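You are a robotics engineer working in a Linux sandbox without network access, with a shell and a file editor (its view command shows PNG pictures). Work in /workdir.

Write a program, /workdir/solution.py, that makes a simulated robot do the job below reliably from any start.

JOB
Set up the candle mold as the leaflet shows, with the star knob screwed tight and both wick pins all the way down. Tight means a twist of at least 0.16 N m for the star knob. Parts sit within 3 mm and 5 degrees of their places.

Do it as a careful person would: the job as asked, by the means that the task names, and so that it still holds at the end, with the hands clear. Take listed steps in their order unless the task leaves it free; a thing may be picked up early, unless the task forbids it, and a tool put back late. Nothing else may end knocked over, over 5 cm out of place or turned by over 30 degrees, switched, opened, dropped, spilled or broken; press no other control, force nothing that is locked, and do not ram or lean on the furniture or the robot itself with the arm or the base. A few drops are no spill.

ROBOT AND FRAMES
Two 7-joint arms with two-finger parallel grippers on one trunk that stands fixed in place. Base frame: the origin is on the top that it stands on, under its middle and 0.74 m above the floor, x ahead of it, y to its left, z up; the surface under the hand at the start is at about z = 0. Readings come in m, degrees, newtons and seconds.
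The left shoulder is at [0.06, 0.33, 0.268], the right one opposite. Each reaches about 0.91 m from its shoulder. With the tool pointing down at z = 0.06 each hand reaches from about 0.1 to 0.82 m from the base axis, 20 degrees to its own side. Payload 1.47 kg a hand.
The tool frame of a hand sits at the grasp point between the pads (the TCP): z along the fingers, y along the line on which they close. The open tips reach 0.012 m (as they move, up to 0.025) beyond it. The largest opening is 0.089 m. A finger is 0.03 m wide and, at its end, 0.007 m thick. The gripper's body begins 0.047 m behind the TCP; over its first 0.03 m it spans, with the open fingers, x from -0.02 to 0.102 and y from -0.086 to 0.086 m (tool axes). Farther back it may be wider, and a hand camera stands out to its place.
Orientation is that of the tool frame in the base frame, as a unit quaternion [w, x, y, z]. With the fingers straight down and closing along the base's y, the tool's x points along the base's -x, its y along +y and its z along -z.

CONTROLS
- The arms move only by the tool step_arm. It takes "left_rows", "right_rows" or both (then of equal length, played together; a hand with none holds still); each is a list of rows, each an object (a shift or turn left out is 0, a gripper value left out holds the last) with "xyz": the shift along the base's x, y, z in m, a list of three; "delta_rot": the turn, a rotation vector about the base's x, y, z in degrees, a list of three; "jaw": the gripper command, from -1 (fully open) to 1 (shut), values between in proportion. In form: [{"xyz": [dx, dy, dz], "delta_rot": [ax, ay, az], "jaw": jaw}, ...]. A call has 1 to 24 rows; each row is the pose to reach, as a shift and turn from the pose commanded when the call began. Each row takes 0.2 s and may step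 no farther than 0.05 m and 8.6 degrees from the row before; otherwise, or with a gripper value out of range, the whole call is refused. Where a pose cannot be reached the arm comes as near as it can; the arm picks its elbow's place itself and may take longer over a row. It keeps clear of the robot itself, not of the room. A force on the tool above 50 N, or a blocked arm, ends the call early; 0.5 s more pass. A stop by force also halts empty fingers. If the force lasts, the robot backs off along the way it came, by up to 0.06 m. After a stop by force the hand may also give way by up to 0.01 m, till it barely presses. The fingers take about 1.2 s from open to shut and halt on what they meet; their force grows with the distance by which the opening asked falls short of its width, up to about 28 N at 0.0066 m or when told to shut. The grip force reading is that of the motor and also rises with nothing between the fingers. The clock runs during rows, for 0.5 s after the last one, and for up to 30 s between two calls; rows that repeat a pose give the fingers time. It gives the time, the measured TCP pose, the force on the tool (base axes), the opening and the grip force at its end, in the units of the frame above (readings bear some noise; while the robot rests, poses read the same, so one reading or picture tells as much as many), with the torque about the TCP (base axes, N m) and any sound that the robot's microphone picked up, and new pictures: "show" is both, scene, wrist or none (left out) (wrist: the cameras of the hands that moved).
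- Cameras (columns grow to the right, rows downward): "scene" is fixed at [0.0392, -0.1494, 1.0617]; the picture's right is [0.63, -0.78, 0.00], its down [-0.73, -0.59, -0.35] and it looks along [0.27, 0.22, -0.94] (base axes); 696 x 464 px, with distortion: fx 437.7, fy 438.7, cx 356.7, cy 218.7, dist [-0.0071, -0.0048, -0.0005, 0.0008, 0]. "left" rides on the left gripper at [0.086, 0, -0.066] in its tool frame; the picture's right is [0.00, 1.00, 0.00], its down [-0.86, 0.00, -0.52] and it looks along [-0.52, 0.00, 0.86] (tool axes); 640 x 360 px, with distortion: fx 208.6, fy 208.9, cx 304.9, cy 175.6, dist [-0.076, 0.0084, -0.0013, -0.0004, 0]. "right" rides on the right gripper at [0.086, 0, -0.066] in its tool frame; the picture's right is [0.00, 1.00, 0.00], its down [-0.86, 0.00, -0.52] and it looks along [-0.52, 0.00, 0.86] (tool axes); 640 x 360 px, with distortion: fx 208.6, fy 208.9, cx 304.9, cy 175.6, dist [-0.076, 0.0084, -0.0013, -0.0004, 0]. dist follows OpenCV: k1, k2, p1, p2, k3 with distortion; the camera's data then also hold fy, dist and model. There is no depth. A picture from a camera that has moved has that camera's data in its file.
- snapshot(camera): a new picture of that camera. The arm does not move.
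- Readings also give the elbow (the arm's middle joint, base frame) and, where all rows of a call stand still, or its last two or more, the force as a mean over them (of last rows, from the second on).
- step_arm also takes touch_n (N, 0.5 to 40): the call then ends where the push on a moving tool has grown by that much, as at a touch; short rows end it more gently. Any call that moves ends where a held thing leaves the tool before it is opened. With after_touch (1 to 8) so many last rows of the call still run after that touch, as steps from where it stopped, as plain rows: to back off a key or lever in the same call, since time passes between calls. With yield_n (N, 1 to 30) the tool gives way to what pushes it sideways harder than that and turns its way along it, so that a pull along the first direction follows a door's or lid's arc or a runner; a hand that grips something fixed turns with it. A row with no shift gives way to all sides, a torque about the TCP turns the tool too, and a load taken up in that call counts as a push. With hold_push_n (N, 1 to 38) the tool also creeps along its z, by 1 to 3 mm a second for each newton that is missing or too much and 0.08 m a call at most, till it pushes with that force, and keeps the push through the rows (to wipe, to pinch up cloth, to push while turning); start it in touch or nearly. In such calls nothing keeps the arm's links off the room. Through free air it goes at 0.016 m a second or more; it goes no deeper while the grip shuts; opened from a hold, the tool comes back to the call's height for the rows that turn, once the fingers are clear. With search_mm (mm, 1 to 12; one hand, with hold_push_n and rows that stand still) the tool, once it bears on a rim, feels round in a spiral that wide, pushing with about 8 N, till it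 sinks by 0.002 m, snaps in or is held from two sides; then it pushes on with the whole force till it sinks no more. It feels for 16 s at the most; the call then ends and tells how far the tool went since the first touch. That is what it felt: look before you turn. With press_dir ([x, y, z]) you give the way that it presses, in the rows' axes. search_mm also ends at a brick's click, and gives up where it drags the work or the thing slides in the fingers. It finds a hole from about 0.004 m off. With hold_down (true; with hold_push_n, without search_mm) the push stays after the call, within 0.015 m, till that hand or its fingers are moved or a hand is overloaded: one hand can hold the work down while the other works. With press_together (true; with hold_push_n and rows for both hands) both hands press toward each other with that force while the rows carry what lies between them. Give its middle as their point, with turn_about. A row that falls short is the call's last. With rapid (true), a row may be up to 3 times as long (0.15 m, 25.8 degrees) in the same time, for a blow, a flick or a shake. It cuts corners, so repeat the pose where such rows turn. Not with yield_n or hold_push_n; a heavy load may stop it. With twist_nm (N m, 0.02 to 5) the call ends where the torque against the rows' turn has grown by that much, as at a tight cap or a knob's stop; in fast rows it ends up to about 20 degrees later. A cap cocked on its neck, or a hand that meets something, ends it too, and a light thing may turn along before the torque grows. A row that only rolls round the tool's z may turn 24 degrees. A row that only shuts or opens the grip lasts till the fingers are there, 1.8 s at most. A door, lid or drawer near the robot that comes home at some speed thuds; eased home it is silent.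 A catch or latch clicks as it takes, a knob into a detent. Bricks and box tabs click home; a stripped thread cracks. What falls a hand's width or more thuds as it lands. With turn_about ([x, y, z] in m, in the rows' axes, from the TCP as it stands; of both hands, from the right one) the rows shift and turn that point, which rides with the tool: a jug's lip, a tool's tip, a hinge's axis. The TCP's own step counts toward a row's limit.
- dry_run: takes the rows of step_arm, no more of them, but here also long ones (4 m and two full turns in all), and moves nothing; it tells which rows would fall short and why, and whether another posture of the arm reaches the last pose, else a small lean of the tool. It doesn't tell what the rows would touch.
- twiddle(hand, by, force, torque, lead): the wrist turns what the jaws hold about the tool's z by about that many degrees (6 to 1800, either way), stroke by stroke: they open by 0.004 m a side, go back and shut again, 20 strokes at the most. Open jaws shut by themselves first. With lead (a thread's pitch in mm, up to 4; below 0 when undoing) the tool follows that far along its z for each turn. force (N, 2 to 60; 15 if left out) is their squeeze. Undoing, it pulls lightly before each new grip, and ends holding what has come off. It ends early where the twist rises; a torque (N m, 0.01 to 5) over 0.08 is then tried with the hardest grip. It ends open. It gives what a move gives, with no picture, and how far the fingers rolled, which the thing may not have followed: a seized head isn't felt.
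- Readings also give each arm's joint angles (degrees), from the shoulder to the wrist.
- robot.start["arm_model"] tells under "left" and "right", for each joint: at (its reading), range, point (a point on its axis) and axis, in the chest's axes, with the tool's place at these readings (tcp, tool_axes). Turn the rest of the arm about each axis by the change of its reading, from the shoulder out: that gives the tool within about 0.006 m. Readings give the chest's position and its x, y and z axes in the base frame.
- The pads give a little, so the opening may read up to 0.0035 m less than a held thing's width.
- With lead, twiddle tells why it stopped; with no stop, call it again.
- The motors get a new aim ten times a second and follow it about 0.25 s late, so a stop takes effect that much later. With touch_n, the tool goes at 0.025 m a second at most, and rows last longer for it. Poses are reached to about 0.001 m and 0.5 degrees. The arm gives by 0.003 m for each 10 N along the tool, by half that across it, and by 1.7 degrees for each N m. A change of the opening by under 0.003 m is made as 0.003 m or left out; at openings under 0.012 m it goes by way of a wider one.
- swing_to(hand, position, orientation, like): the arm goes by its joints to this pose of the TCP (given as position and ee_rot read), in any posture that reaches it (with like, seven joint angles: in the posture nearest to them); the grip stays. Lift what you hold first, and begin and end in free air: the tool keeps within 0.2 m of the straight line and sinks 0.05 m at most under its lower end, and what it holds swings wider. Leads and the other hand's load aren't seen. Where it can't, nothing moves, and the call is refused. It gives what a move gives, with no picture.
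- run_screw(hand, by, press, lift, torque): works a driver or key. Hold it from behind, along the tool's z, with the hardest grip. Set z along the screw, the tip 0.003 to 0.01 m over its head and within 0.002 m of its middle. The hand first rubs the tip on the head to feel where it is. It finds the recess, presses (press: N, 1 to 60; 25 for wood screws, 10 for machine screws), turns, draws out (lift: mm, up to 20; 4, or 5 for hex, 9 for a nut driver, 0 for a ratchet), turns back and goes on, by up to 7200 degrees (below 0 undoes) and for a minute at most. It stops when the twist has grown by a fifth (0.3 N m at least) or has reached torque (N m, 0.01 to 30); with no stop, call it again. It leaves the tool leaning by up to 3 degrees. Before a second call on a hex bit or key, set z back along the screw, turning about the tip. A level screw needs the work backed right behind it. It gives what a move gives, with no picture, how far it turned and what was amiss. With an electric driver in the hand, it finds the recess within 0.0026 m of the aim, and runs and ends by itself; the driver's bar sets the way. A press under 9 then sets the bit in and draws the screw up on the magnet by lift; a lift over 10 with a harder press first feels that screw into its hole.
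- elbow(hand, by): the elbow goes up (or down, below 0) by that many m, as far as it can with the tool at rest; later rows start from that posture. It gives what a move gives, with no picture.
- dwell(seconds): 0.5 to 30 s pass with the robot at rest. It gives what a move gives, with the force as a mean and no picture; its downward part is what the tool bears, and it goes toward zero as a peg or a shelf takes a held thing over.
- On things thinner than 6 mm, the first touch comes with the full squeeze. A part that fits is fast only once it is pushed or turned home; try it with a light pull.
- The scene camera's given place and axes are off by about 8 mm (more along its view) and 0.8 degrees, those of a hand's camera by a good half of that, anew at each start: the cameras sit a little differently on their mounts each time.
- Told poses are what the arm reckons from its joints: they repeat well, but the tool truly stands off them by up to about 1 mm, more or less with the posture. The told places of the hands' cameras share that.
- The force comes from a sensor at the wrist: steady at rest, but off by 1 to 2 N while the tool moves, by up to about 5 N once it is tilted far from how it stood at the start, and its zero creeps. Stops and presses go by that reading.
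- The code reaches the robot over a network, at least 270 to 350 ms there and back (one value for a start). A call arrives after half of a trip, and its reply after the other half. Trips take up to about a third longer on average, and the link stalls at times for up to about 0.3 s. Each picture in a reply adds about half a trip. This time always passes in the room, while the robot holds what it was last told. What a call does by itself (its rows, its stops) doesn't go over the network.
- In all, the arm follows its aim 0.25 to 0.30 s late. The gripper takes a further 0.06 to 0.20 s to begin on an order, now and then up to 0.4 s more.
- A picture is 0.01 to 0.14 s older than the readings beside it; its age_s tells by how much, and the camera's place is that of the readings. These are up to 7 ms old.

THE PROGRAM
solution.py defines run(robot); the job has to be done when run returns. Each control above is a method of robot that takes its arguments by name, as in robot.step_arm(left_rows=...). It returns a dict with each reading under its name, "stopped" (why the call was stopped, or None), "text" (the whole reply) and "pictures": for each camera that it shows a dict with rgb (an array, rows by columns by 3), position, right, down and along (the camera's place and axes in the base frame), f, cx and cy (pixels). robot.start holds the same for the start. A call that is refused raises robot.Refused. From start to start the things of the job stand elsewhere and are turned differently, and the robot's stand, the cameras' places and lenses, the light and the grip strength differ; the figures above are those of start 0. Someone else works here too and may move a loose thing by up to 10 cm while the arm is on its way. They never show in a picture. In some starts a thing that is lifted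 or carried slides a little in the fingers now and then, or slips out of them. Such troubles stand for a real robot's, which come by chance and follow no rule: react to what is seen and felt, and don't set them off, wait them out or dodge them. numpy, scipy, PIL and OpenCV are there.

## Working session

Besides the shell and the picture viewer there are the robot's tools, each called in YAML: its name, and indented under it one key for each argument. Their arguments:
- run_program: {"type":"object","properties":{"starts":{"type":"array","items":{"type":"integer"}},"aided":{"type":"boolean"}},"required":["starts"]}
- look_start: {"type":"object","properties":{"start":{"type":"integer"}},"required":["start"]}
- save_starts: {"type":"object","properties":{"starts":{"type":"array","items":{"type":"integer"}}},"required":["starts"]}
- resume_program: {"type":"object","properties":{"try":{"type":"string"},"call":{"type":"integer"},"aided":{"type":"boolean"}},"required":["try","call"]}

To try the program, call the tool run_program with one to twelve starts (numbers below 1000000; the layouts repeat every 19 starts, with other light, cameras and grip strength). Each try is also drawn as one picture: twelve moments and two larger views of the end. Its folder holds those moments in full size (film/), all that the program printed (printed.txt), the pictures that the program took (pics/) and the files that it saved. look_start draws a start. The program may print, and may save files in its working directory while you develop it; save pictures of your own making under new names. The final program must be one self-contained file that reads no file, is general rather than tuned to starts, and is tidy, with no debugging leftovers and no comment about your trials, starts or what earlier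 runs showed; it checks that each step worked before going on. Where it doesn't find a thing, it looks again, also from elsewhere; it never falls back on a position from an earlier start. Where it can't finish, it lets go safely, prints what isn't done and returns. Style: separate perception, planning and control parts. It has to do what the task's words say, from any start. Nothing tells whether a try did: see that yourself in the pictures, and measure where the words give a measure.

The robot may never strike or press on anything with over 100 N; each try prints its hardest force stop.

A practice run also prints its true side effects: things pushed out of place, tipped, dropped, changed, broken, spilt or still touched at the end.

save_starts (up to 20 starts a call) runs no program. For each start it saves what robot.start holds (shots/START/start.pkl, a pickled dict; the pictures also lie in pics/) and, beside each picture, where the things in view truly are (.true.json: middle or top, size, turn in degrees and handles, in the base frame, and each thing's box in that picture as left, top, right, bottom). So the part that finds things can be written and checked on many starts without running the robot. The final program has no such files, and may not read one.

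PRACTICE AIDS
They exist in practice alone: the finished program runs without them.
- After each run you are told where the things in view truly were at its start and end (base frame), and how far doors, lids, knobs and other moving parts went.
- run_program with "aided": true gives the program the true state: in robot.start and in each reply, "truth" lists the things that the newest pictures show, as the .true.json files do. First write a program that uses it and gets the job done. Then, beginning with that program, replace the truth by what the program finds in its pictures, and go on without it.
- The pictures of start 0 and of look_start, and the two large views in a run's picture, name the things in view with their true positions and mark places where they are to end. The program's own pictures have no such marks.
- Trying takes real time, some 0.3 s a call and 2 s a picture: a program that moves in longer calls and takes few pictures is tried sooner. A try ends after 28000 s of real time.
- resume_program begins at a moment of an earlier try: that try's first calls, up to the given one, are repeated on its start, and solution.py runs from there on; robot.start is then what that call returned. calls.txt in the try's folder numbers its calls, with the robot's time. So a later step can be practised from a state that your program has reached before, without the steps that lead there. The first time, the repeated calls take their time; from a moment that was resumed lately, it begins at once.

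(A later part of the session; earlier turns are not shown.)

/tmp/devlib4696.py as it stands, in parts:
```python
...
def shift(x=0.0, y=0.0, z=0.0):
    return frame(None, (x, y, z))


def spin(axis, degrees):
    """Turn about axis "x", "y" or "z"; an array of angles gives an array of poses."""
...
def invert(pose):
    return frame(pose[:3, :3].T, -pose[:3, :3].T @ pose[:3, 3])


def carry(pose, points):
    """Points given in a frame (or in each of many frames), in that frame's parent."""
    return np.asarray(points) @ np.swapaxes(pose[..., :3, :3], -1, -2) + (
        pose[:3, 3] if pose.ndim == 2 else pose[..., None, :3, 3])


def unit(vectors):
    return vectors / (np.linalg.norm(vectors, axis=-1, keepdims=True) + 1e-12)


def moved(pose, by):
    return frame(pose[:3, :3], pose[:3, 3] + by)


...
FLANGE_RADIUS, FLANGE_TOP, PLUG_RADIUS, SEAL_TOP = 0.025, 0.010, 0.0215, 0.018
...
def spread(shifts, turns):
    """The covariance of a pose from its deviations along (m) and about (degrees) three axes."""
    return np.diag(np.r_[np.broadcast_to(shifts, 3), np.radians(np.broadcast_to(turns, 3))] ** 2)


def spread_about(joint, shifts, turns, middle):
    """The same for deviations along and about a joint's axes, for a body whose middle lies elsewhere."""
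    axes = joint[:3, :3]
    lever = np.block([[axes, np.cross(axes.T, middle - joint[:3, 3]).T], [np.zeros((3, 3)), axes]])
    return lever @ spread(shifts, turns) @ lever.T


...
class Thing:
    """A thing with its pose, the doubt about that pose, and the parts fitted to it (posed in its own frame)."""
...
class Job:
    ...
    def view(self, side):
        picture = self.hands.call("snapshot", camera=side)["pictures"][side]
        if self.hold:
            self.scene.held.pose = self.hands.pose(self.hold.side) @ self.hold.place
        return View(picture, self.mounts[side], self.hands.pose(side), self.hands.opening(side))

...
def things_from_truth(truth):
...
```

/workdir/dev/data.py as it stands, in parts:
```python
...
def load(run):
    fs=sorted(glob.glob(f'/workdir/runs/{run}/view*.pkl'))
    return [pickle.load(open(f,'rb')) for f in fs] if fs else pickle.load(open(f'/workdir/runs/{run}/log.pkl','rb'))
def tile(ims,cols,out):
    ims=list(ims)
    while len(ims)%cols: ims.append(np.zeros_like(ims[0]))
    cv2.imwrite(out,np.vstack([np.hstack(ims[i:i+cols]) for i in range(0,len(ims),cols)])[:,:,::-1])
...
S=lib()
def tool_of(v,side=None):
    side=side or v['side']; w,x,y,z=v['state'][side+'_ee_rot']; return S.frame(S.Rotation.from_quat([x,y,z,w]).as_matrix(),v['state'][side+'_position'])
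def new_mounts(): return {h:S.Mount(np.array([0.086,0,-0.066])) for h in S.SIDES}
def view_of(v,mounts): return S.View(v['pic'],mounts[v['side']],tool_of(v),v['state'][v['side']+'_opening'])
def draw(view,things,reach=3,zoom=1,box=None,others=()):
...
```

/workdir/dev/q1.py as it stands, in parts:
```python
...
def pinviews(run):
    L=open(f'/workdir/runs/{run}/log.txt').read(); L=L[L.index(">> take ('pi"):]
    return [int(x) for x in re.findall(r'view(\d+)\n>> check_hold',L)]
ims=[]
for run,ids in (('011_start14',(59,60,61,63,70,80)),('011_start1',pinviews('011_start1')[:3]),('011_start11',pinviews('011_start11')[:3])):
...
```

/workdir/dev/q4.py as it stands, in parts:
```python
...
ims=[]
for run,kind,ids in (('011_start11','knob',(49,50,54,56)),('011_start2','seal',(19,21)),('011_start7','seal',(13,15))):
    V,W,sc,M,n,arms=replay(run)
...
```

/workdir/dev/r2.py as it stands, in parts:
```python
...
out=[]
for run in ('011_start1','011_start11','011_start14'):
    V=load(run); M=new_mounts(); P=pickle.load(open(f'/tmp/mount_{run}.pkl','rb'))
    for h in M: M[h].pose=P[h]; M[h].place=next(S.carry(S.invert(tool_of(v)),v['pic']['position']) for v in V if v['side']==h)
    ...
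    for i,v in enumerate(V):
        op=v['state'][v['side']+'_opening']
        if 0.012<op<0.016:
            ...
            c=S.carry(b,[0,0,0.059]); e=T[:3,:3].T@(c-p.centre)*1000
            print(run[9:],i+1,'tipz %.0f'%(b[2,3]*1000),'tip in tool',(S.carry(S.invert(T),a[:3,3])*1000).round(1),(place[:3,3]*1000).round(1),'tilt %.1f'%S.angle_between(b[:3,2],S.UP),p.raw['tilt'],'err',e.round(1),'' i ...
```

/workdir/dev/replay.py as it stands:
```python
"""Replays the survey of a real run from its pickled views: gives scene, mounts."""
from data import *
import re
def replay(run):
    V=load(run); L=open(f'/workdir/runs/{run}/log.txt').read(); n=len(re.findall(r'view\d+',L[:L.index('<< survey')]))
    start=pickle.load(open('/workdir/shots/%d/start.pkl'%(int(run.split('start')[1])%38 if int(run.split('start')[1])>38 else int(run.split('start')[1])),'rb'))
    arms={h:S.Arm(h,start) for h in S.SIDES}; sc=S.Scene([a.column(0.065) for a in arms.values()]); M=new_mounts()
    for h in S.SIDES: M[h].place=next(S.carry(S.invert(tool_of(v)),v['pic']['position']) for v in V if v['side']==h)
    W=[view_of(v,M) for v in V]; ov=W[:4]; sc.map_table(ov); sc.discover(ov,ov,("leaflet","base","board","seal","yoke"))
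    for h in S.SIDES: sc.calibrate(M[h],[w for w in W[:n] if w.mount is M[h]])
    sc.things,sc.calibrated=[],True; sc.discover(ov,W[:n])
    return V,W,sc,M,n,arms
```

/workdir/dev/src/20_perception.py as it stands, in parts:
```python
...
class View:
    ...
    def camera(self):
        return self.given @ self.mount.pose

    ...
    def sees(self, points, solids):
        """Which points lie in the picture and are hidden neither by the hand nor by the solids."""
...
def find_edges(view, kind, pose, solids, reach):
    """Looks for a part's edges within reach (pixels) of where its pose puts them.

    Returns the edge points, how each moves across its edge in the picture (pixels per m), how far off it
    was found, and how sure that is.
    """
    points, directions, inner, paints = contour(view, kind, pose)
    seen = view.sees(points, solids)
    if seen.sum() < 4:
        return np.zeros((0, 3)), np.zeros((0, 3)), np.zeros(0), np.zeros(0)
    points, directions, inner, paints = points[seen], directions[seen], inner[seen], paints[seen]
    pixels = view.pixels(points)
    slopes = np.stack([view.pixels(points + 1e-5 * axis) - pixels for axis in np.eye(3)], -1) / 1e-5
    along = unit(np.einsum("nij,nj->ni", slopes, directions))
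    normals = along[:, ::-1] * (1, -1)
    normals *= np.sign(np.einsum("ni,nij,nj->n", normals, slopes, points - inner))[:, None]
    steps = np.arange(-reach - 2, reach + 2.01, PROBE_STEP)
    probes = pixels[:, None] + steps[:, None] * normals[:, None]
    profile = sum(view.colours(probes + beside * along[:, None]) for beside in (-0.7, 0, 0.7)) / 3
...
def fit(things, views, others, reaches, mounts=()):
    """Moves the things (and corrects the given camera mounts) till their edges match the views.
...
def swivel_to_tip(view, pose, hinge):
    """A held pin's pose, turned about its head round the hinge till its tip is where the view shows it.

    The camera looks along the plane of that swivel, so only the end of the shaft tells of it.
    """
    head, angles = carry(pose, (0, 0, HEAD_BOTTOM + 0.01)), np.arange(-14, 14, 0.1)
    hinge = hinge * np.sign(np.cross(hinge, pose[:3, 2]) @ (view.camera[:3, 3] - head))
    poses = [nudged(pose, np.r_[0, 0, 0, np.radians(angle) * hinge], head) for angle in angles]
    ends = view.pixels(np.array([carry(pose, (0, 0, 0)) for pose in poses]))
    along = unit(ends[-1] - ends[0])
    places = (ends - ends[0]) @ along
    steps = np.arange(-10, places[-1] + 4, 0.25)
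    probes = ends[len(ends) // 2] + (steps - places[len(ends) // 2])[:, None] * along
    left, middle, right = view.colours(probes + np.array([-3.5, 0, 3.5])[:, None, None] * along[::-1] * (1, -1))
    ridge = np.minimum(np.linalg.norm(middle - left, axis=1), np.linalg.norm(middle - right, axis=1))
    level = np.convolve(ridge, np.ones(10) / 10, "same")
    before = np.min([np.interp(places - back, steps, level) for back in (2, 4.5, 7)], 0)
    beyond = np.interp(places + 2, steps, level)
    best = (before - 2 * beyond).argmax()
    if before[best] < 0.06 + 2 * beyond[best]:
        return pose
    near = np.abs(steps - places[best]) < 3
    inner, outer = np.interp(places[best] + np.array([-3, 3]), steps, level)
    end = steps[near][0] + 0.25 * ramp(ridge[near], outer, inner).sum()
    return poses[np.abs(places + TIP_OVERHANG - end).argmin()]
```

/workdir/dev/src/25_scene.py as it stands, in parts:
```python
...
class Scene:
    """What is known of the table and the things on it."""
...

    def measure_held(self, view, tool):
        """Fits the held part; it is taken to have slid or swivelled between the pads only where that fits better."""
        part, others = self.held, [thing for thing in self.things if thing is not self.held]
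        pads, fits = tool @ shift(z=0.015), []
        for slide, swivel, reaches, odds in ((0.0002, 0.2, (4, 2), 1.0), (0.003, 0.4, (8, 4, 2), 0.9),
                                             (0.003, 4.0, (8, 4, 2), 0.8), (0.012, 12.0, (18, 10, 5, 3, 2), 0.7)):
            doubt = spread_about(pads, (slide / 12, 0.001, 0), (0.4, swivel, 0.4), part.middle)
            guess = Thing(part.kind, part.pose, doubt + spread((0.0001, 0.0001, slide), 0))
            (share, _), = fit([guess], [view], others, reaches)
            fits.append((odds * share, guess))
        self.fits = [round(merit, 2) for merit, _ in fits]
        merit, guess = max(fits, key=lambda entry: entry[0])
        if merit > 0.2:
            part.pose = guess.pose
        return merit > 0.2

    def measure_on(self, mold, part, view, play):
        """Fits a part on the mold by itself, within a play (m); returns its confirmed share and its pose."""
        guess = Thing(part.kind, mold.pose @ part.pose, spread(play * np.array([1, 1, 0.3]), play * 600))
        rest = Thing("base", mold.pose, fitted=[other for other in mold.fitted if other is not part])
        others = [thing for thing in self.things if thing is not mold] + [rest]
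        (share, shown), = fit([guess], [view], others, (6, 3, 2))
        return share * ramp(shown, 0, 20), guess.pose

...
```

```bash
cd /workdir/dev && export OMP_NUM_THREADS=1 && sed -i 's/@ (view.camera\[:3, 3\] - head))/@ (head - view.camera[:3, 3]))/' src/20_perception.py && python3 r2.py
```

```text
1 51 tipz 144 tip in tool [  0.1   0.1 124.6] [  1.6   0.1 124.6] tilt 1.8 1 err [1.3 0.6 0.5] 
1 52 tipz 146 tip in tool [  1.6  -0.1 124.5] [  0.8  -0.1 124.5] tilt 0.8 1 err [ 1.8 -0.3  0.3] 
1 53 tipz 127 tip in tool [  0.8  -0.1 124.5] [  6.5  -0.1 124.3] tilt 3.2 0 err [ 3.2 -0.9  0.7] 
1 57 tipz 145 tip in tool [ -0.   -0.  123.9] [ -0.8  -0.  123.9] tilt 1.7 2 err [ 0.1 -0.5  0.4] 
1 58 tipz 144 tip in tool [ -0.8  -0.5 124. ] [ -0.4  -0.5 124. ] tilt 0.4 0 err [ 1.4 -1.  -0.5] 
1 59 tipz 127 tip in tool [ -0.4  -0.3 123.9] [  5.1  -0.3 123.8] tilt 3.5 0 err [ 4.1 -0.5 -0.8] 
11 60 tipz 145 tip in tool [  0.    1.1 124. ] [  0.    1.1 124. ] tilt 0.7 1 err [-0.8  1.7  0.8] NOT FOUND
11 61 tipz 146 tip in tool [  0.    0.7 124. ] [ 14.6   0.7 123. ] tilt 7.7 0 err [ 5.1 -0.4  0.1] 
11 62 tipz 126 tip in tool [ 14.6  -0.1 123. ] [  4.6  -0.1 123.9] tilt 2.7 1 err [ 1.4 -0.3  1.2] 
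11 63 tipz 118 tip in tool [  4.6   0.4 123.9] [  3.5   0.4 124. ] tilt 1.8 1 err [-0.2  0.4  1. ] 
11 67 tipz 144 tip in tool [  0.    1.2 125.8] [ -0.7   1.2 125.8] tilt 1.2 1 err [-0.4  1.   1.6] 
11 68 tipz 144 tip in tool [ -0.8   0.5 125.8] [ -0.6   0.5 125.8] tilt 0.5 1 err [-1.5  0.6  2.2] 
11 69 tipz 126 tip in tool [ -0.6   0.6 125.8] [  7.2   0.6 125.6] tilt 4.1 0 err [2.  1.  1.7] 
14 25 tipz 102 tip in tool [  0.   0. 124.] [  0.   0. 124.] tilt 9.7 1 err [-75.8 -15.6 -78. ] NOT FOUND
14 26 tipz 101 tip in tool [ -0.   0. 124.] [  2.6   0.  123.9] tilt 8.3 1 err [-74.7 -15.6 -78. ] 
14 53 tipz 144 tip in tool [  0.    0.  125.4] [  1.    0.  125.3] tilt 1.1 1 err [ 1.2  0.6 -0.4] 
14 54 tipz 146 tip in tool [  0.9   0.3 125.3] [  0.4   0.3 125.3] tilt 0.8 1 err [ 1.3  0.  -1. ] 
14 55 tipz 128 tip in tool [  0.3  -0.4 125.3] [  5.5  -0.4 125.2] tilt 3.1 1 err [ 3.9 -0.4 -1. ] 
14 59 tipz 146 tip in tool [ -0.    0.4 124. ] [ -0.    0.4 124. ] tilt 0.6 2 err [-0.7 -0.   1. ] NOT FOUND
14 60 tipz 145 tip in tool [ -0.    0.4 124. ] [  0.3   0.4 124. ] tilt 0.4 1 err [-1.1 -0.2  2.3] 
14 61 tipz 128 tip in tool [  0.3   0.1 123.8] [  6.1   0.1 123.7] tilt 3.3 1 err [1.9 0.4 1.2] 
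14 62 tipz 121 tip in tool [  6.1   0.7 123.7] [  1.6   0.7 123.9] tilt 1.2 1 err [1.2 0.3 0.9] 
14 63 tipz 121 tip in tool [  1.7   0.3 123.9] [  0.4   0.3 123.9] tilt 0.4 3 err [1.7 0.2 2. ] 
14 64 tipz 119 tip in tool [  0.4   0.1 124.3] [ -4.3   0.1 124.2] tilt 2.1 3 err [-1.6 -0.2  3.3] 
14 65 tipz 119 tip in tool [ -4.3   0.2 124.2] [ -4.5   0.2 124.2] tilt 2.3 3 err [-0.6  0.2  2.3] 
14 66 tipz 119 tip in tool [ -4.5  -0.5 124.2] [ -4.8  -0.5 124.2] tilt 2.7 3 err [-0.5 -0.4  1.6] 
14 67 tipz 120 tip in tool [ -4.8  -0.1 124.2] [ -1.9  -0.1 124.3] tilt 0.5 3 err [0.8 0.3 1.7] 
14 68 tipz 120 tip in tool [ -1.9  -0.1 124.3] [ -5.9  -0.1 124.2] tilt 3.3 4 err [-0.2 -0.3  1.3] 
14 69 tipz 120 tip in tool [ -5.9  -0.5 124.2] [ -6.7  -0.5 124.1] tilt 3.4 4 err [-0.6 -0.2  2. ] 
14 70 tipz 119 tip in tool [ -6.7  -0.  124.1] [ -6.9  -0.  124.1] tilt 3.9 5 err [-0.8 -0.2  2. ] 
14 71 tipz 120 tip in tool [ -6.9   0.  124.1] [ -7.6   0.  124.1] tilt 3.7 5 err [-0.7  1.1  1.9] 
14 72 tipz 120 tip in tool [ -7.6  -0.2 124.1] [ -8.   -0.2 124.1] tilt 4.6 6 err [-0.4  0.3  1.3] 
14 73 tipz 120 tip in tool [ -8.   -0.9 124.1] [ -8.3  -0.9 124. ] tilt 4.3 5 err [-0.8  0.2  2. ] 
14 74 tipz 146 tip in tool [ -8.3  -0.9 124.1] [ -8.7  -0.9 124. ] tilt 4.6 5 err [-0.6  0.1  2.1] 
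14 75 tipz 127 tip in tool [ -8.7  -0.7 124. ] [ -8.9  -0.7 124. ] tilt 4.8 6 err [-0.6 -0.1  2.2] 
14 76 tipz 120 tip in tool [ -8.9  -0.8 124.1] [ -8.9  -0.8 124.1] tilt 4.9 6 err [-0.6 -0.6  2.6] 
14 77 tipz 120 tip in tool [ -8.9  -0.3 124. ] [ -9.7  -0.3 124. ] tilt 5.1 6 err [-0.8  0.   2. ] 
14 78 tipz 121 tip in tool [ -9.7  -1.  124. ] [-10.  -1. 124.] tilt 5.7 7 err [-0.5  0.1  0.9] 
14 79 tipz 120 tip in tool [-10.   -0.8 124. ] [-10.4  -0.8 123.9] tilt 5.6 7 err [-0.3  0.9  2.8] 
14 80 tipz 120 tip in tool [-10.4  -0.8 124. ] [-12.2  -0.8 123.8] tilt 6.6 8 err [-0.3  0.3  2. ] 
14 81 tipz 120 tip in tool [-12.2  -1.  123.8] [-13.7  -1.  123.6] tilt 7.5 9 err [-1.1 -0.1  3. ] 
14 82 tipz 119 tip in tool [-13.7  -0.4 125.2] [-14.4  -0.4 125.1] tilt 7.9 9 err [-1.2  0.2  3.1] 
14 83 tipz 121 tip in tool [-14.4  -0.8 125. ] [-16.6  -0.8 124.7] tilt 9.2 10 err [-1.2 -0.2  2.8] 
14 84 tipz 121 tip in tool [-16.6  -1.1 124.7] [-17.3  -1.1 124.6] tilt 9.5 11 err [-0.8  0.2  2.4] 
14 85 tipz 121 tip in tool [-17.3  -1.  124.6] [-19.   -1.  124.3] tilt 10.1 11 err [-0.5  0.3  2.5] 
14 86 tipz 122 tip in tool [-18.9  -1.3 124.4] [-20.   -1.3 124.2] tilt 10.7 12 err [-1.3  0.6  2.8] 
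14 87 tipz 122 tip in tool [-20.   -0.9 124.3] [-20.9  -0.9 124.1] tilt 11.6 13 err [-1. -0.  3.] 
14 88 tipz 149 tip in tool [-20.9  -1.3 124.1] [-22.6  -1.3 123.7] tilt 12.1 13 err [-0.4 -0.1  2.6] 
14 89 tipz 128 tip in tool [-22.6  -1.  123.7] [-23.3  -1.  123.5] tilt 5.3 6 err [-0.9  0.7  2.3] 
14 90 tipz 121 tip in tool [-23.3  -0.6 123.6] [-23.8  -0.6 123.4] tilt 5.1 6 err [-0.9  0.3  2.8] 
14 91 tipz 122 tip in tool [-23.8  -0.8 123.5] [-23.8  -0.8 123.5] tilt 5.3 6 err [-0.7  0.1  2.5] 
14 92 tipz 120 tip in tool [-23.8  -0.8 123.6] [ -9.9  -0.8 125.9] tilt 2.3 7 err [5.6 0.2 4.5] 
14 93 tipz 121 tip in tool [ -9.9  -1.  125.9] [-26.1  -1.  123.1] tilt 6.6 8 err [-1.8  0.5  3.3] 
14 94 tipz 122 tip in tool [-26.1  -0.3 123.1] [-27.   -0.3 122.9] tilt 7.1 8 err [-0.9  0.9  3.9] 
14 95 tipz 121 tip in tool [-27.   -0.4 122.9] [-13.2  -0.4 125.6] tilt 0.5 8 err [4.4 0.8 4. ] 
14 96 tipz 122 tip in tool [-13.2  -1.1 125.6] [-28.8  -1.1 122.4] tilt 7.9 9 err [-1.7 -0.2  3.1] 
14 97 tipz 123 tip in tool [-28.8  -0.9 122.4] [-29.3  -0.9 122.3] tilt 7.9 9 err [-1.5  0.7  2.8] 
14 98 tipz 122 tip in tool [-29.3  -1.  122.3] [-30.5  -1.  121.9] tilt 9.1 10 err [-1.8  0.4  3.6] 
14 99 tipz 122 tip in tool [-30.5  -0.8 122. ] [-31.2  -0.8 121.8] tilt 9.5 10 err [-1.8  0.4  2.8] 
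14 100 tipz 123 tip in tool [-31.2  -1.1 121.8] [-31.7  -1.1 121.6] tilt 9.8 11 err [-1.3 -0.2  3.8] 
14 101 tipz 122 tip in tool [-31.7  -0.9 121.7] [-31.9  -0.9 121.6] tilt 9.9 11 err [-1.6 -0.2  3.7] 
14 102 tipz 147 tip in tool [-31.9  -1.  121.6] [-31.7  -1.  121.7] tilt 9.6 11 err [-1.5 -0.2  4.3] 
14 103 tipz 130 tip in tool [-31.7  -1.2 121.7] [-24.4  -1.2 123.7] tilt 2.6 3 err [ 2.2 -0.1  4.3] 
14 104 tipz 124 tip in tool [-24.4  -1.5 123.7] [-28.6  -1.5 122.6] tilt 0.7 2 err [ 0.5 -0.1  2.9] 
14 105 tipz 123 tip in tool [-28.6  -1.  122.5] [-28.4  -1.  122.6] tilt 0.4 3 err [0.5 0.2 3.9] 
```

```bash
cd /workdir/runs; for s in 1 11 14 2 3; do echo "=== $s"; awk '/>> take.*pi/{exit} {print}' 011_start$s/log.txt | grep -E ">> take|<< lower|report|check_hold \(|!!" | cut -c1-170 | sed 's/np.float64//g; s/[()]//g; s/<< check_hold/  hold/' | head -50; done
```

```text
=== 1
>> take 'se:r0', 2.3
  hold [-0.3, 0.3, -0.3], 0.3, 1, 12.3, [0.48, 0.44, 0.41, 0.38]
  hold [0.6, -0.1, -0.7], 0.1, 1, 12.6, [0.49, 0.46, 0.43, 0.4]
  hold [0.5, 0.3, -1.2], 0.1, 1, 12.3, [0.63, 0.59, 0.53, 0.48]
<< lower 2.0
report seal 0.94 [1.2, 0.3, -0.1] 0.9
>> take 'se:l10', 2.8
  hold [0.9, 0.3, -0.4], 0.3, 1, 11.0, [0.39, 0.52, 0.46, 0.42]
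  hold [-0.3, 0.4, -0.7], 0.3, 1, 11.3, [0.58, 0.51, 0.46, 0.43]
  hold [0.1, 0.7, -0.4], 0.3, 1, 11.3, [0.56, 0.51, 0.47, 0.42]
<< lower 1.1
report seal 0.91 [0.7, 0.1, 0.1] 0.2
>> take 'tu:r0', 0.7
!! look_at Moved things at the tube are not as they were
!! take Moved things at the tube are not as they were
>> take 'tu:r0', 0.5
  hold [-0.9, 0.6, -1.2], 0.2, 0, -2.4, [0.59, 0.54, 0.48, 0.42]
  hold [1.0, -0.2, -0.3], 0.4, 0, -1.8, [0.65, 0.61, 0.54, 0.47]
  hold [1.8, 0.2, 0.0], 0.1, 1, -1.7, [0.7, 0.63, 0.56, 0.49]
<< lower 0.0
report tube 0.78 [-0.1, 0.4, 0.6] 0.6
>> take 'tu:l20', 1.5
  hold [0.7, -0.0, 0.6], 0.6, 0, -27.0, [0.61, 0.58, 0.52, 0.45]
  hold [1.3, -0.2, -0.3], 0.3, 0, -26.6, [0.65, 0.59, 0.52, 0.46]
  hold [1.3, -0.1, 0.5], 0.2, 0, -27.1, [0.65, 0.58, 0.51, 0.45]
<< lower 0.2
report tube 0.71 [1.6, -0.2, 0.5] 1.0
>> take 'yo:r10', 3.9
  hold [-0.1, 0.1, -0.3], 0.8, 1, 0.2, [0.53, 0.49, 0.44, 0.38]
  hold [0.0, -1.0, 0.4], 0.2, 0, -0.0, [0.55, 0.5, 0.44, 0.39]
  hold [1.3, 0.5, 0.2], 0.1, 0, 0.2, [0.51, 0.45, 0.41, 0.35]
<< lower -0.6
report yoke 0.63 [-0.1, -0.1, -0.5] 0.2
>> take 'kn:l0', 0.8
  hold [1.0, -0.9, -0.4], 0.7, 1, -0.2, [0.47, 0.42, 0.38, 0.33]
  hold [1.6, 0.9, -0.4], 0.3, 0, 0.3, [0.37, 0.36, 0.31, 0.27]
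  hold [1.7, 0.8, -0.7], 0.3, 0, -0.1, [0.47, 0.41, 0.38, 0.32]
<< lower -0.5
report knob 0.73 [0.7, 0.2, -0.1] 0.2
=== 11
>> take 'se:l0', 2.6
!! look_at Moved things at the seal are not as they were
!! take Moved things at the seal are not as they were
>> take 'se:r10', 2.8
  hold [-0.4, -0.4, -1.5], 1.3, 1, -29.1, [0.37, 0.52, 0.46, 0.43]
  hold [-0.8, 0.1, -0.8], 0.2, 1, 27.3, [0.62, 0.57, 0.51, 0.46]
  hold [-0.0, 0.4, -1.2], 0.2, 0, 27.8, [0.6, 0.56, 0.5, 0.45]
<< lower -0.8
report seal 0.9 [1.5, 0.2, -0.2] 0.9
>> take 'se:l0', 2.6
  hold [-0.4, 1.2, -2.7], 0.5, 0, 4.7, [0.39, 0.52, 0.46, 0.42]
  hold [0.6, -0.5, -2.1], 0.2, 0, 4.2, [0.52, 0.48, 0.44, 0.41]
  hold [-0.6, 0.2, -1.9], 0.3, 0, 4.3, [0.5, 0.45, 0.39, 0.4]
<< lower 1.5
report seal 0.86 [2.0, -0.7, -0.3] 0.9
>> take 'tu:l0', 0.5
  hold [0.3, -0.0, -0.5], 0.9, 0, -0.2, [0.42, 0.48, 0.43, 0.38]
  hold [1.5, 0.6, -1.3], 0.2, 0, 1.4, [0.64, 0.57, 0.51, 0.44]
  hold [0.5, 0.0, -0.8], 0.2, 0, 2.3, [0.65, 0.59, 0.52, 0.46]
<< lower -0.6
report tube 0.72 [-0.7, -0.2, -0.2] 0.5
>> take 'tu:r10', 1.2
!! look_at Moved things at the tube are not as they were
!! take Moved things at the tube are not as they were
>> take 'tu:r10', 0.7
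  hold [-0.9, 0.4, -3.6], 0.6, 0, 22.1, [0.2, 0.48, 0.42, 0.39]
  hold [-0.7, -0.0, -0.6], 0.6, 0, 22.9, [0.53, 0.6, 0.52, 0.47]
  hold [0.2, -1.1, -0.3], 0.5, 1, 22.8, [0.65, 0.59, 0.52, 0.46]
<< lower 0.5
report tube 0.77 [1.4, -0.3, 1.0] 0.3
>> take 'yo:r0', 2.5
  hold [-1.1, -0.7, -0.2], 0.5, 0, -0.1, [0.75, 0.67, 0.59, 0.51]
  hold [-0.5, 0.3, -0.2], 0.2, 0, 0.3, [0.78, 0.69, 0.61, 0.54]
  hold [-0.6, -0.0, -0.6], 0.2, 0, 0.2, [0.8, 0.72, 0.64, 0.56]
<< lower -0.0
report yoke 0.86 [-0.9, 0.1, -0.3] 0.9
>> take 'kn:l10*', 1.8
  hold [0.1, 0.3, -5.1], 1.0, 1, -0.3, [0.14, 0.38, 0.34, 0.3]
  hold [0.2, -0.7, -1.4], 0.2, 0, -0.2, [0.07, 0.17, 0.14, 0.12]
>> take 'kn:r0', 0.8
  hold [-2.1, 1.1, -2.0], 0.3, 1, 0.4, [0.19, 0.2, 0.18, 0.13]
  hold [-1.4, -0.3, -2.2], 0.2, 0, 0.4, [0.17, 0.13, 0.12, 0.15]
  hold [-1.5, -0.7, -1.9], 0.2, 0, 0.3, [0.16, 0.17, 0.17, 0.17]
<< lower -2.1
report knob 0.47 [0.1, 0.0, -0.1] 0.2
=== 14
>> take 'se:l10', 4.1
  hold [-0.2, 0.7, 0.5], 18.4, 19, 25.3, [0.44, 0.38, 0.34, 0.39]
  hold [-0.2, 1.1, -1.2], 0.3, 2, 23.9, [0.41, 0.52, 0.46, 0.47]
  hold [1.0, 1.0, -0.6], 0.2, 2, 24.0, [0.53, 0.51, 0.46, 0.42]
<< lower 0.2
report seal 0.88 [0.6, -0.0, 0.3] 0.4
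>> take 'se:l40', 8.1
  hold [-1.2, -0.2, -3.7], 0.5, 0, -4.6, [0.29, 0.54, 0.49, 0.41]
  hold [-0.2, -0.6, -3.9], 0.1, 0, -4.9, [0.66, 0.56, 0.49, 0.41]
  hold [-0.3, 0.7, -4.1], 0.2, 0, -5.2, [0.64, 0.53, 0.46, 0.39]
<< lower -2.4
report seal 0.94 [-0.1, 0.1, 0.1] 0.1
>> take 'tu:r-10', 1.8
!! check_hold Moved the tube slipped out
!! take Moved the tube slipped out
>> take 'tu:r0', 0.7
  hold [1.0, -0.6, 0.5], 0.7, 0, -26.6, [0.64, 0.57, 0.51, 0.45]
  hold [0.4, -0.7, 0.7], 0.4, 1, -26.3, [0.54, 0.54, 0.47, 0.42]
  hold [0.9, -0.1, -0.4], 0.4, 0, -26.2, [0.53, 0.53, 0.47, 0.42]
<< lower -0.8
report tube 0.76 [-0.3, 0.4, 0.2] 0.4
>> take 'tu:l-50', 6.1
  hold [-0.1, 1.6, -1.9], 90.1, 89, -6.8, [0.35, 0.36, 0.32, 0.3]
  hold [0.8, 0.7, 0.9], 3.1, 175, -10.9, [0.25, 0.23, 0.3, 0.29]
  hold [0.4, 0.3, 1.7], 0.3, 178, -11.3, [0.36, 0.31, 0.34, 0.29]
<< lower 1.1
report tube 0.52 [0.4, 0.2, 0.1] 0.4
>> take 'yo:r0', 3.9
  hold [0.2, 0.1, 0.3], 0.6, 1, -0.0, [0.49, 0.51, 0.46, 0.4]
  hold [-0.3, 0.5, 0.0], 0.2, 0, -0.4, [0.55, 0.49, 0.44, 0.39]
  hold [-0.1, 0.3, 0.5], 0.2, 0, 0.1, [0.57, 0.52, 0.46, 0.41]
<< lower 1.1
report yoke 0.74 [-0.3, -0.1, -0.4] 0.3
>> take 'kn:l0', 1.1
  hold [0.9, 2.3, -0.2], 0.5, 0, 0.1, [0.43, 0.38, 0.35, 0.31]
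  hold [0.5, 0.7, -0.2], 0.1, 0, -0.2, [0.44, 0.37, 0.34, 0.3]
  hold [1.0, 0.5, -0.3], 0.0, 0, -0.1, [0.45, 0.42, 0.38, 0.33]
<< lower -0.2
report knob 0.56 [0.9, 0.5, -0.1] 0.3
=== 2
>> take 'se:l0', 2.7
!! look_at Moved things at the seal are not as they were
!! take Moved things at the seal are not as they were
>> take 'se:l0', 2.6
!! look_at Moved things at the seal are not as they were
!! take Moved things at the seal are not as they were
>> take 'se:l10', 3.2
  hold [0.8, 1.4, -2.5], 0.2, 0, 13.9, [0.25, 0.46, 0.41, 0.35]
  hold [0.4, 1.4, -2.1], 0.2, 0, 14.5, [0.45, 0.41, 0.37, 0.36]
  hold [0.6, 1.1, -2.7], 0.2, 0, 14.5, [0.51, 0.45, 0.42, 0.39]
<< lower 0.1
report seal 0.83 [1.5, -0.1, -0.5] 1.0
=== 3
>> take 'se:r0', 2.1
  hold [0.3, 0.2, 0.9], 0.4, 0, 24.9, [0.26, 0.52, 0.46, 0.44]
  hold [0.3, 0.3, -0.4], 0.1, 1, 25.0, [0.61, 0.56, 0.49, 0.45]
  hold [1.5, 0.7, 1.0], 0.4, 1, 24.3, [0.39, 0.35, 0.32, 0.34]
<< lower 0.5
report seal 0.93 [0.8, -0.1, -0.1] 0.5
>> take 'se:l0', 2.3
!! look_at Moved things at the seal are not as they were
!! take Moved things at the seal are not as they were
```

```bash
cd /workdir/dev && export OMP_NUM_THREADS=1 && cat > r3.py <<'EOF'
"""held fits on real views, starting from truth + noise"""
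from replay import *
import os
kinds=sys.argv[1].split(','); rng=np.random.default_rng(0); E={k:[] for k in kinds}
for run in sys.argv[2:] or ('011_start1','011_start11','011_start14','011_start2','011_start3'):
    V=load(run); M=new_mounts()
    if not os.path.exists(f'/tmp/mount_{run}.pkl'):
        _,_,_,m,_,_=replay(run); pickle.dump({h:m[h].pose for h in m},open(f'/tmp/mount_{run}.pkl','wb'))
    P=pickle.load(open(f'/tmp/mount_{run}.pkl','rb'))
    for h in M: M[h].pose=P[h]; M[h].place=next(S.carry(S.invert(tool_of(v)),v['pic']['position']) for v in V if v['side']==h)
    L=open(f'/workdir/runs/{run}/log.txt').read()
    for n in re.findall(r'view(\d+)\n>> check_hold',L):
        v=V[int(n)-1]; w=view_of(v,M); T=tool_of(v); op=v['state'][v['side']+'_opening']
        c=[t for t in S.things_from_truth(v['truth']) if t.kind in kinds and np.linalg.norm(t.centre-T[:3,3])<0.05 and t.raw['tilt']<4]
        if not c: continue
        p=c[0]; sc=S.Scene([]); pose=S.shift(*p.centre)@S.spin('z',p.raw['yaw'])@S.shift(z=-p.height/2)
        sc.held=S.Thing(p.kind,S.moved(pose,rng.normal(size=3)*(0.0007,0.0007,0.0005))); sc.things=[sc.held]
        try: sc.measure_held(w,T,op)
        except TypeError: sc.measure_held(w,T)
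        e=T[:3,:3].T@(S.carry(sc.held.pose,[0,0,p.height/2])-p.centre)*1000; E[p.kind].append(e)
        print(run[9:],n,p.kind,'op %.1f'%(op*1000),e.round(1),'tilt %.1f'%sc.held.tilt,[float(x) for x in sc.fits])
for k in E: print(k,np.mean(E[k],0).round(2),np.std(E[k],0).round(2))
EOF
python3 r3.py seal,knob
python3 - <<'EOF'
import re
p='/workdir/dev/src/25_scene.py'; s=open(p).read()
a=s.index('    def measure_held'); b=s.index('    def measure_on')
s=s[:a]+'''    def measure_held(self, view, tool, opening):
        """Fits the held part; it is taken to have slid or swivelled between the pads only where that fits better."""
        part, others = self.held, [thing for thing in self.things if thing is not self.held]
        pads, place, fits = tool @ shift(z=0.015), invert(tool) @ part.pose, []
        narrowing = min(opening / (2 * FLANGE_RADIUS), 1.0) if part.kind == "seal" else 1.0
        squash = invert(place) @ np.diag([1.0, narrowing, 1.0, 1.0]) @ place
        for slide, swivel, reaches, odds in ((0.0002, 0.2, (4, 2), 1.0), (0.003, 0.4, (8, 4, 2), 0.9),
                                             (0.003, 4.0, (8, 4, 2), 0.8), (0.012, 12.0, (18, 10, 5, 3, 2), 0.7)):
            doubt = spread_about(pads, (slide / 12, 0.001, 0), (0.4, swivel, 0.4), part.middle)
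            guess = Thing(part.kind, part.pose @ squash, doubt + spread((0.0001, 0.0001, slide), 0))
            (share, _), = fit([guess], [view], others, reaches)
            fits.append((odds * share, guess.pose @ np.linalg.inv(squash)))
        self.fits = [round(merit, 2) for merit, _ in fits]
        merit, pose = max(fits, key=lambda entry: entry[0])
        if merit > 0.2:
            part.pose = pose
        return merit > 0.2

'''+s[b:]
open(p,'w').write(s)
p='/workdir/dev/src/20_perception.py'; s=open(p).read()
s=s.replace('''    seen = view.sees(points, solids)
    if seen.sum() < 4:''','''    seen = view.sees(points, solids)
    if kind == "knob":  # Its edges do not show against the fingers, which are as dark.
        seen &= view.sees(points + 0.04 * unit(points - view.camera[:3, 3]), [])
    if seen.sum() < 4:''')
open(p,'w').write(s)
EOF
echo; python3 r3.py seal,knob
```

```text
1 13 seal op 45.6 [-0.2  0.1  0.8] tilt 0.1 [0.38, 0.49, 0.44, 0.36]
1 14 seal op 45.6 [-0.   0.3  1.3] tilt 0.0 [0.3, 0.5, 0.45, 0.41]
1 15 seal op 45.6 [ 0.9 -0.2  1. ] tilt 0.1 [0.43, 0.44, 0.41, 0.37]
1 19 seal op 45.2 [-0.4 -0.7  1.1] tilt 0.0 [0.42, 0.55, 0.5, 0.43]
1 20 seal op 45.2 [-0.2  0.5  0.8] tilt 1.2 [0.3, 0.38, 0.34, 0.4]
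1 21 seal op 45.2 [ 0.7  0.5 -0.7] tilt 0.0 [0.42, 0.43, 0.38, 0.4]
1 45 knob op 32.0 [-0.6 -0.7  1.8] tilt 0.0 [0.12, 0.36, 0.34, 0.3]
1 46 knob op 32.0 [ 1.  -0.4  1.2] tilt 0.1 [0.25, 0.36, 0.3, 0.26]
1 47 knob op 32.0 [ 0.7 -0.7  1.7] tilt 0.0 [0.3, 0.37, 0.33, 0.31]
11 16 seal op 46.0 [-1.   0.4  1.5] tilt 0.1 [0.36, 0.53, 0.48, 0.45]
11 17 seal op 45.6 [ 0.2 -0.4  1.4] tilt 0.1 [0.51, 0.59, 0.53, 0.48]
11 18 seal op 45.6 [-0.6  0.5  2.1] tilt 0.1 [0.24, 0.59, 0.53, 0.47]
11 22 seal op 45.2 [-0.3 -0.2  1.9] tilt 0.2 [0.15, 0.42, 0.41, 0.39]
11 23 seal op 45.2 [1.1 0.5 2. ] tilt 0.0 [0.12, 0.47, 0.43, 0.37]
11 24 seal op 45.2 [ 1.  -0.5 -0.1] tilt 0.0 [0.13, 0.13, 0.15, 0.16]
11 49 knob op 31.9 [-1.4 -0.3  5.5] tilt 0.0 [0.01, 0.38, 0.35, 0.32]
11 50 knob op 31.9 [-1.  -1.2 -0.4] tilt 0.0 [0.07, 0.09, 0.07, 0.09]
11 54 knob op 31.9 [-0.7  0.5 -0.3] tilt 0.0 [0.11, 0.19, 0.18, 0.17]
11 55 knob op 31.9 [-0.8 -0.5 -0.2] tilt 0.0 [0.14, 0.13, 0.13, 0.11]
11 56 knob op 31.9 [0.3 0.4 0.3] tilt 0.0 [0.21, 0.18, 0.18, 0.17]
14 14 seal op 46.5 [-1.2  0.5  1. ] tilt 0.5 [0.35, 0.34, 0.31, 0.41]
14 15 seal op 46.5 [-1.6 -0.5  0.1] tilt 0.5 [0.33, 0.36, 0.33, 0.42]
14 19 seal op 45.8 [-1.3 -1.1  2.4] tilt 2.5 [0.4, 0.45, 0.48, 0.43]
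14 20 seal op 45.8 [-1.6 -0.2  1.4] tilt 0.1 [0.36, 0.52, 0.46, 0.41]
14 21 seal op 45.8 [-2.7 -0.2  3.4] tilt 0.2 [0.26, 0.53, 0.49, 0.41]
14 47 knob op 31.8 [-0.8 -2.   1.5] tilt 0.0 [0.21, 0.33, 0.31, 0.32]
14 48 knob op 31.8 [-0.8 -0.9  1.1] tilt 0.0 [0.29, 0.37, 0.33, 0.28]
14 49 knob op 31.8 [-0.2 -0.9  0.7] tilt 0.0 [0.46, 0.41, 0.37, 0.3]
2 18 seal op 45.2 [-1.  -0.3  1.7] tilt 0.1 [0.24, 0.4, 0.37, 0.33]
2 19 seal op 45.2 [-1.5  0.6  1.3] tilt 0.4 [0.32, 0.32, 0.29, 0.34]
2 20 seal op 45.2 [-1.   0.7  1.5] tilt 0.1 [0.32, 0.41, 0.38, 0.37]
3 13 seal op 46.7 [ 0.4  0.4 -1.4] tilt 0.1 [0.42, 0.46, 0.43, 0.41]
3 14 seal op 46.7 [-0.1  0.2  0.6] tilt 0.0 [0.63, 0.56, 0.5, 0.45]
3 15 seal op 46.7 [ 0.9 -0.9 -3.3] tilt 0.0 [0.13, 0.3, 0.26, 0.13]
seal [-0.42 -0.01  0.94] [0.98 0.51 1.35]
knob [-0.4  -0.59  1.18] [0.71 0.66 1.58]

1 13 seal op 45.6 [0.  0.  0.2] tilt 0.0 [0.74, 0.72, 0.63, 0.56]
1 14 seal op 45.6 [0.1 0.2 1.3] tilt 0.1 [0.56, 0.7, 0.62, 0.55]
1 15 seal op 45.6 [ 1.1 -0.3  0.6] tilt 0.0 [0.54, 0.51, 0.45, 0.4]
1 19 seal op 45.2 [-0.2 -0.8  0.4] tilt 0.2 [0.71, 0.7, 0.61, 0.56]
1 20 seal op 45.2 [ 1.4  0.4 -0.7] tilt 0.0 [0.57, 0.66, 0.59, 0.55]
1 21 seal op 45.2 [ 0.7  0.4 -1. ] tilt 0.0 [0.62, 0.62, 0.55, 0.49]
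1 45 knob op 32.0 [-0.6 -0.7  1.8] tilt 0.0 [0.17, 0.55, 0.51, 0.45]
1 46 knob op 32.0 [ 1.  -0.4  1.1] tilt 0.0 [0.22, 0.54, 0.43, 0.39]
1 47 knob op 32.0 [ 0.7 -0.7  1.7] tilt 0.0 [0.35, 0.59, 0.51, 0.49]
11 16 seal op 46.0 [-0.9  0.   1.3] tilt 0.1 [0.54, 0.7, 0.62, 0.56]
11 17 seal op 45.6 [ 0.6 -0.4  0.5] tilt 0.1 [0.75, 0.74, 0.66, 0.59]
11 18 seal op 45.6 [-0.4  0.5  2. ] tilt 0.0 [0.32, 0.71, 0.64, 0.6]
11 22 seal op 45.2 [-0.2 -0.2  1.8] tilt 0.1 [0.2, 0.62, 0.56, 0.48]
11 23 seal op 45.2 [1.2 0.7 2. ] tilt 0.2 [0.09, 0.55, 0.49, 0.48]
11 24 seal op 45.2 [ 1.  -0.2 -0.1] tilt 0.0 [0.29, 0.26, 0.23, 0.2]
11 49 knob op 31.9 [-1.4 -0.3  5.5] tilt 0.0 [0.01, 0.59, 0.53, 0.47]
11 50 knob op 31.9 [-1.  -1.2 -0.4] tilt 0.0 [0.09, 0.08, 0.09, 0.07]
11 54 knob op 31.9 [-0.7  0.5  0.8] tilt 0.0 [0.17, 0.29, 0.27, 0.22]
11 55 knob op 31.9 [-0.  -0.3  0.6] tilt 6.0 [0.18, 0.18, 0.17, 0.23]
11 56 knob op 31.9 [0.3 0.5 0.3] tilt 0.0 [0.27, 0.24, 0.23, 0.2]
14 14 seal op 46.5 [-0.8  0.9  0.6] tilt 0.1 [0.49, 0.45, 0.4, 0.52]
14 15 seal op 46.5 [-1.4 -0.1 -0.2] tilt 0.1 [0.4, 0.47, 0.42, 0.47]
14 19 seal op 45.8 [ 0.9 -1.4  0.4] tilt 0.1 [0.7, 0.66, 0.6, 0.52]
14 20 seal op 45.8 [-0.5 -0.3  0.2] tilt 0.2 [0.66, 0.69, 0.62, 0.54]
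14 21 seal op 45.8 [-1.2 -0.6  2.1] tilt 0.5 [0.35, 0.62, 0.6, 0.54]
14 47 knob op 31.8 [-0.9 -1.9  1.5] tilt 0.0 [0.2, 0.51, 0.42, 0.43]
14 48 knob op 31.8 [-0.8 -0.8  1.1] tilt 0.0 [0.4, 0.55, 0.49, 0.43]
14 49 knob op 31.8 [-0.2 -0.8  0.7] tilt 0.0 [0.72, 0.66, 0.6, 0.5]
2 18 seal op 45.2 [-1.  -0.4  1.6] tilt 0.1 [0.37, 0.67, 0.59, 0.51]
2 19 seal op 45.2 [-0.4  0.6  0.4] tilt 0.0 [0.55, 0.64, 0.57, 0.52]
2 20 seal op 45.2 [-0.9  0.5  1.5] tilt 0.1 [0.53, 0.62, 0.56, 0.5]
3 13 seal op 46.7 [ 0.4  0.2 -0.9] tilt 0.0 [0.78, 0.73, 0.66, 0.6]
3 14 seal op 46.7 [-0.1  0.3  0.5] tilt 0.1 [0.87, 0.78, 0.68, 0.6]
3 15 seal op 46.7 [-0.6  1.1 -1.9] tilt 0.5 [0.17, 0.28, 0.27, 0.32]
seal [-0.04  0.06  0.56] [0.8  0.56 1.02]
knob [-0.33 -0.55  1.35] [0.71 0.66 1.46]
```

```bash
cd /workdir/dev && export OMP_NUM_THREADS=1 && cat > r4.py <<'EOF'
from replay import *
out=[]
for run,n,kind in (('011_start11',49,'knob'),('011_start11',50,'knob'),('011_start11',54,'knob'),('011_start11',55,'knob'),('011_start11',24,'seal'),('011_start3',15,'seal'),('011_start1',45,'knob'),('011_start1',47,'knob')):
    V=load(run); M=new_mounts(); P=pickle.load(open(f'/tmp/mount_{run}.pkl','rb'))
    for h in M: M[h].pose=P[h]; M[h].place=next(S.carry(S.invert(tool_of(v)),v['pic']['position']) for v in V if v['side']==h)
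    v=V[n-1]; w=view_of(v,M); T=tool_of(v)
    p=[t for t in S.things_from_truth(v['truth']) if t.kind==kind and np.linalg.norm(t.centre-T[:3,3])<0.05][0]
    print(n,(S.carry(S.invert(T),p.centre)*1000).round(1),p.raw)
    t=S.Thing(kind,S.shift(*p.centre)@S.spin('z',p.raw['yaw'])@S.shift(z=-p.height/2))
    im=draw(w,[t],3,4,(p.centre,55,50)); out.append(np.uint8(255*(im/255.)**0.6))
tile(out,4,'/tmp/a.png')
EOF
python3 r4.py
```

```text
49 [ 0.7  0.4 20.6] {'centre': [0.724, 0.058, 0.158], 'yaw': 101.0, 'tilt': 1}
50 [-0.5  0.4 24.1] {'centre': [0.56, -0.159, 0.159], 'yaw': 24.0, 'tilt': 0}
54 [ 2.4 -0.  22.7] {'centre': [0.56, -0.161, 0.157], 'yaw': 23.0, 'tilt': 1}
55 [ 1.5  0.4 22.5] {'centre': [0.482, -0.048, 0.165], 'yaw': 73.0, 'tilt': 0}
24 [ 0.4  0.  15.3] {'centre': [0.438, -0.05, 0.034], 'yaw': 57.0, 'tilt': 0}
15 [ 1.5 -0.3 19. ] {'centre': [0.525, -0.043, 0.031], 'yaw': 157.0, 'tilt': 1}
45 [-1.5  0.5 23.9] {'centre': [0.212, -0.002, 0.157], 'yaw': -22.0, 'tilt': 1}
47 [-2.2  0.8 23.8] {'centre': [0.508, 0.046, 0.146], 'yaw': 61.0, 'tilt': 0}
```

View /tmp/a.png

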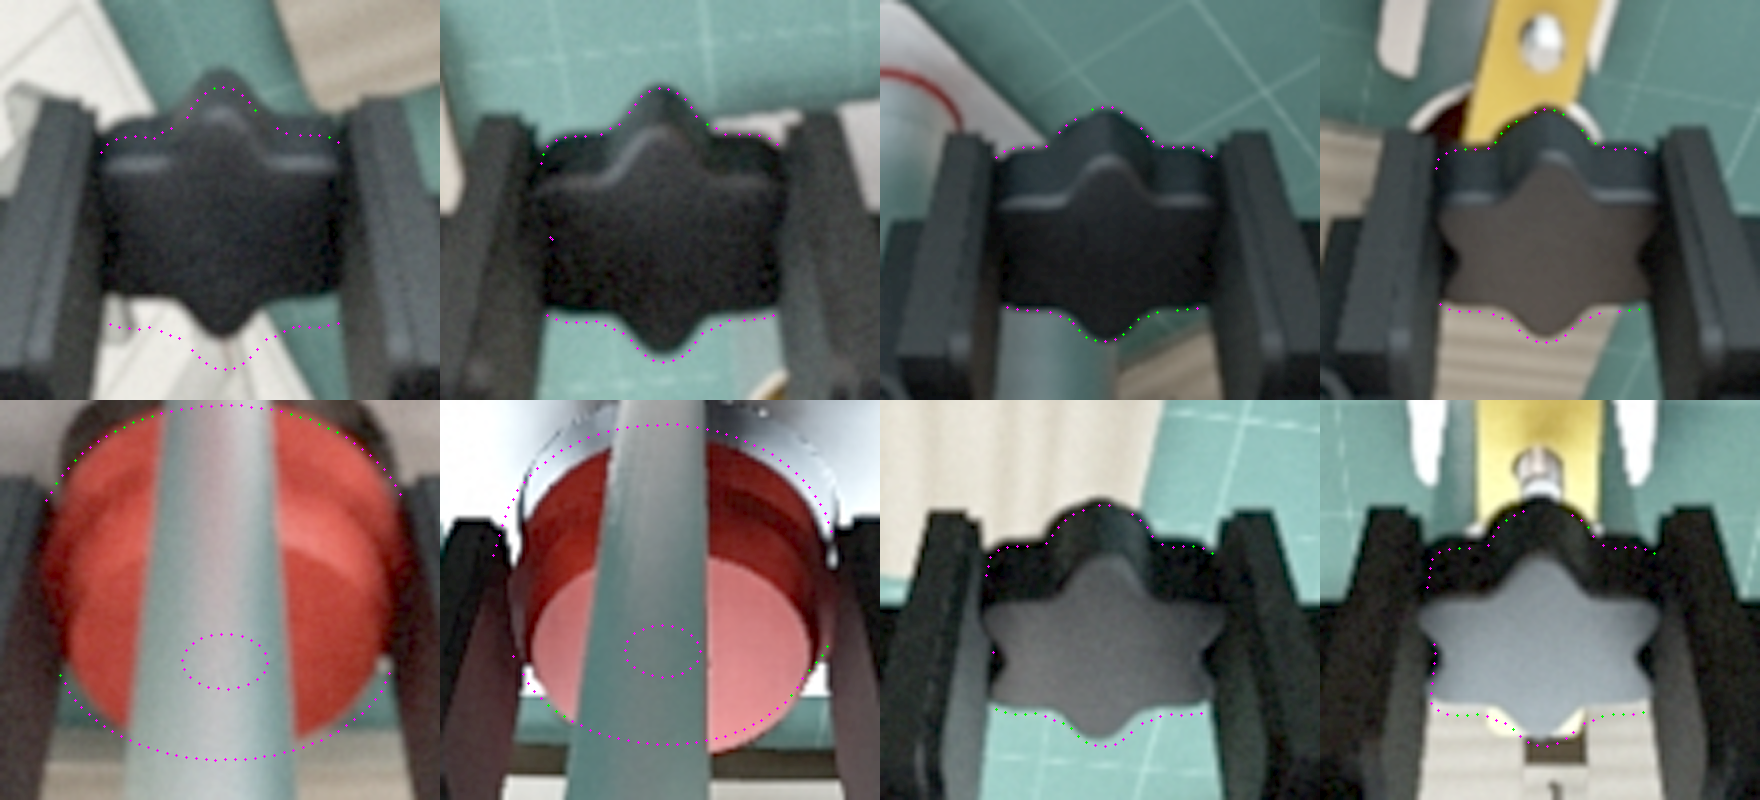

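```bash
cd /workdir/dev && ls -lt *.py | head -20; cat q5.py | head -40
```

```text
-rw-r--r-- 1 agent agent   878 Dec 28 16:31 r4.py
-rw-r--r-- 1 agent agent  1580 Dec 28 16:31 r3.py
-rw-r--r-- 1 agent agent  1204 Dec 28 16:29 r2.py
-rw-r--r-- 1 agent agent   928 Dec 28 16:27 r1.py
-rw-r--r-- 1 agent agent  1169 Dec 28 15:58 q8.py
-rw-r--r-- 1 agent agent   581 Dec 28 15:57 q7.py
-rw-r--r-- 1 agent agent  1664 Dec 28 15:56 q6.py
-rw-r--r-- 1 agent agent  4059 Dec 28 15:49 plan1.py
-rw-r--r-- 1 agent agent   881 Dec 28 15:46 q5.py
-rw-r--r-- 1 agent agent   546 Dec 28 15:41 q4.py
-rw-r--r-- 1 agent agent   711 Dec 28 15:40 q3.py
-rw-r--r-- 1 agent agent   498 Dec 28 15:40 q2.py
-rw-r--r-- 1 agent agent   928 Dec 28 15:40 replay.py
-rw-r--r-- 1 agent agent   580 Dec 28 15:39 q1.py
-rw-r--r-- 1 agent agent  3690 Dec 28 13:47 dbg.py
-rw-r--r-- 1 agent agent  2278 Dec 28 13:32 data.py
-rw-r--r-- 1 agent agent 13413 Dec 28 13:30 mock1.py
-rw-r--r-- 1 agent agent   521 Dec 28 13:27 p14.py
-rw-r--r-- 1 agent agent  2574 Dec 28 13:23 p13.py
-rw-r--r-- 1 agent agent  2043 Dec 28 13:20 p11.py
from replay import *
import time
V,W,sc,M,n,arms=replay('011_start7')
print([(t.kind,(t.pose[:3,3]*1000).round().tolist(),round(t.tilt),round(S.heading(t.pose))) for t in sc.things])
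q={h:np.array(V[15]['state'][h+'_joint angles']) for h in S.SIDES}
P=S.Planner(arms,sc,q.get); part=max(sc.of_kind('seal'),key=lambda t:t.middle[1]); base=sc.of_kind('base')[0]
goal=S.Goal(base.pose@S.seat_of('seal',1),True)
for side in S.SIDES:
  for g in S.grasps_of('seal'):
    t0=time.time(); sp=P.space(side,part); tp=S.tool_poses(sp,part.pose@S.twins_of('seal'),g)
    take=S.best_visit(sp,'seal',part.pose@S.twins_of('seal'),g,q[side],True,0.02); put=take and P.put(side,part,g,goal,take.joints)
    print(side,g.pitch,round(g.cost,1),len(tp),tp and round(tp[0][0],1),take and (round(take.cost,1),take.joints.round()),put and (round(put.cost,1),put.joints.round()),round(time.time()-t0,1))
```

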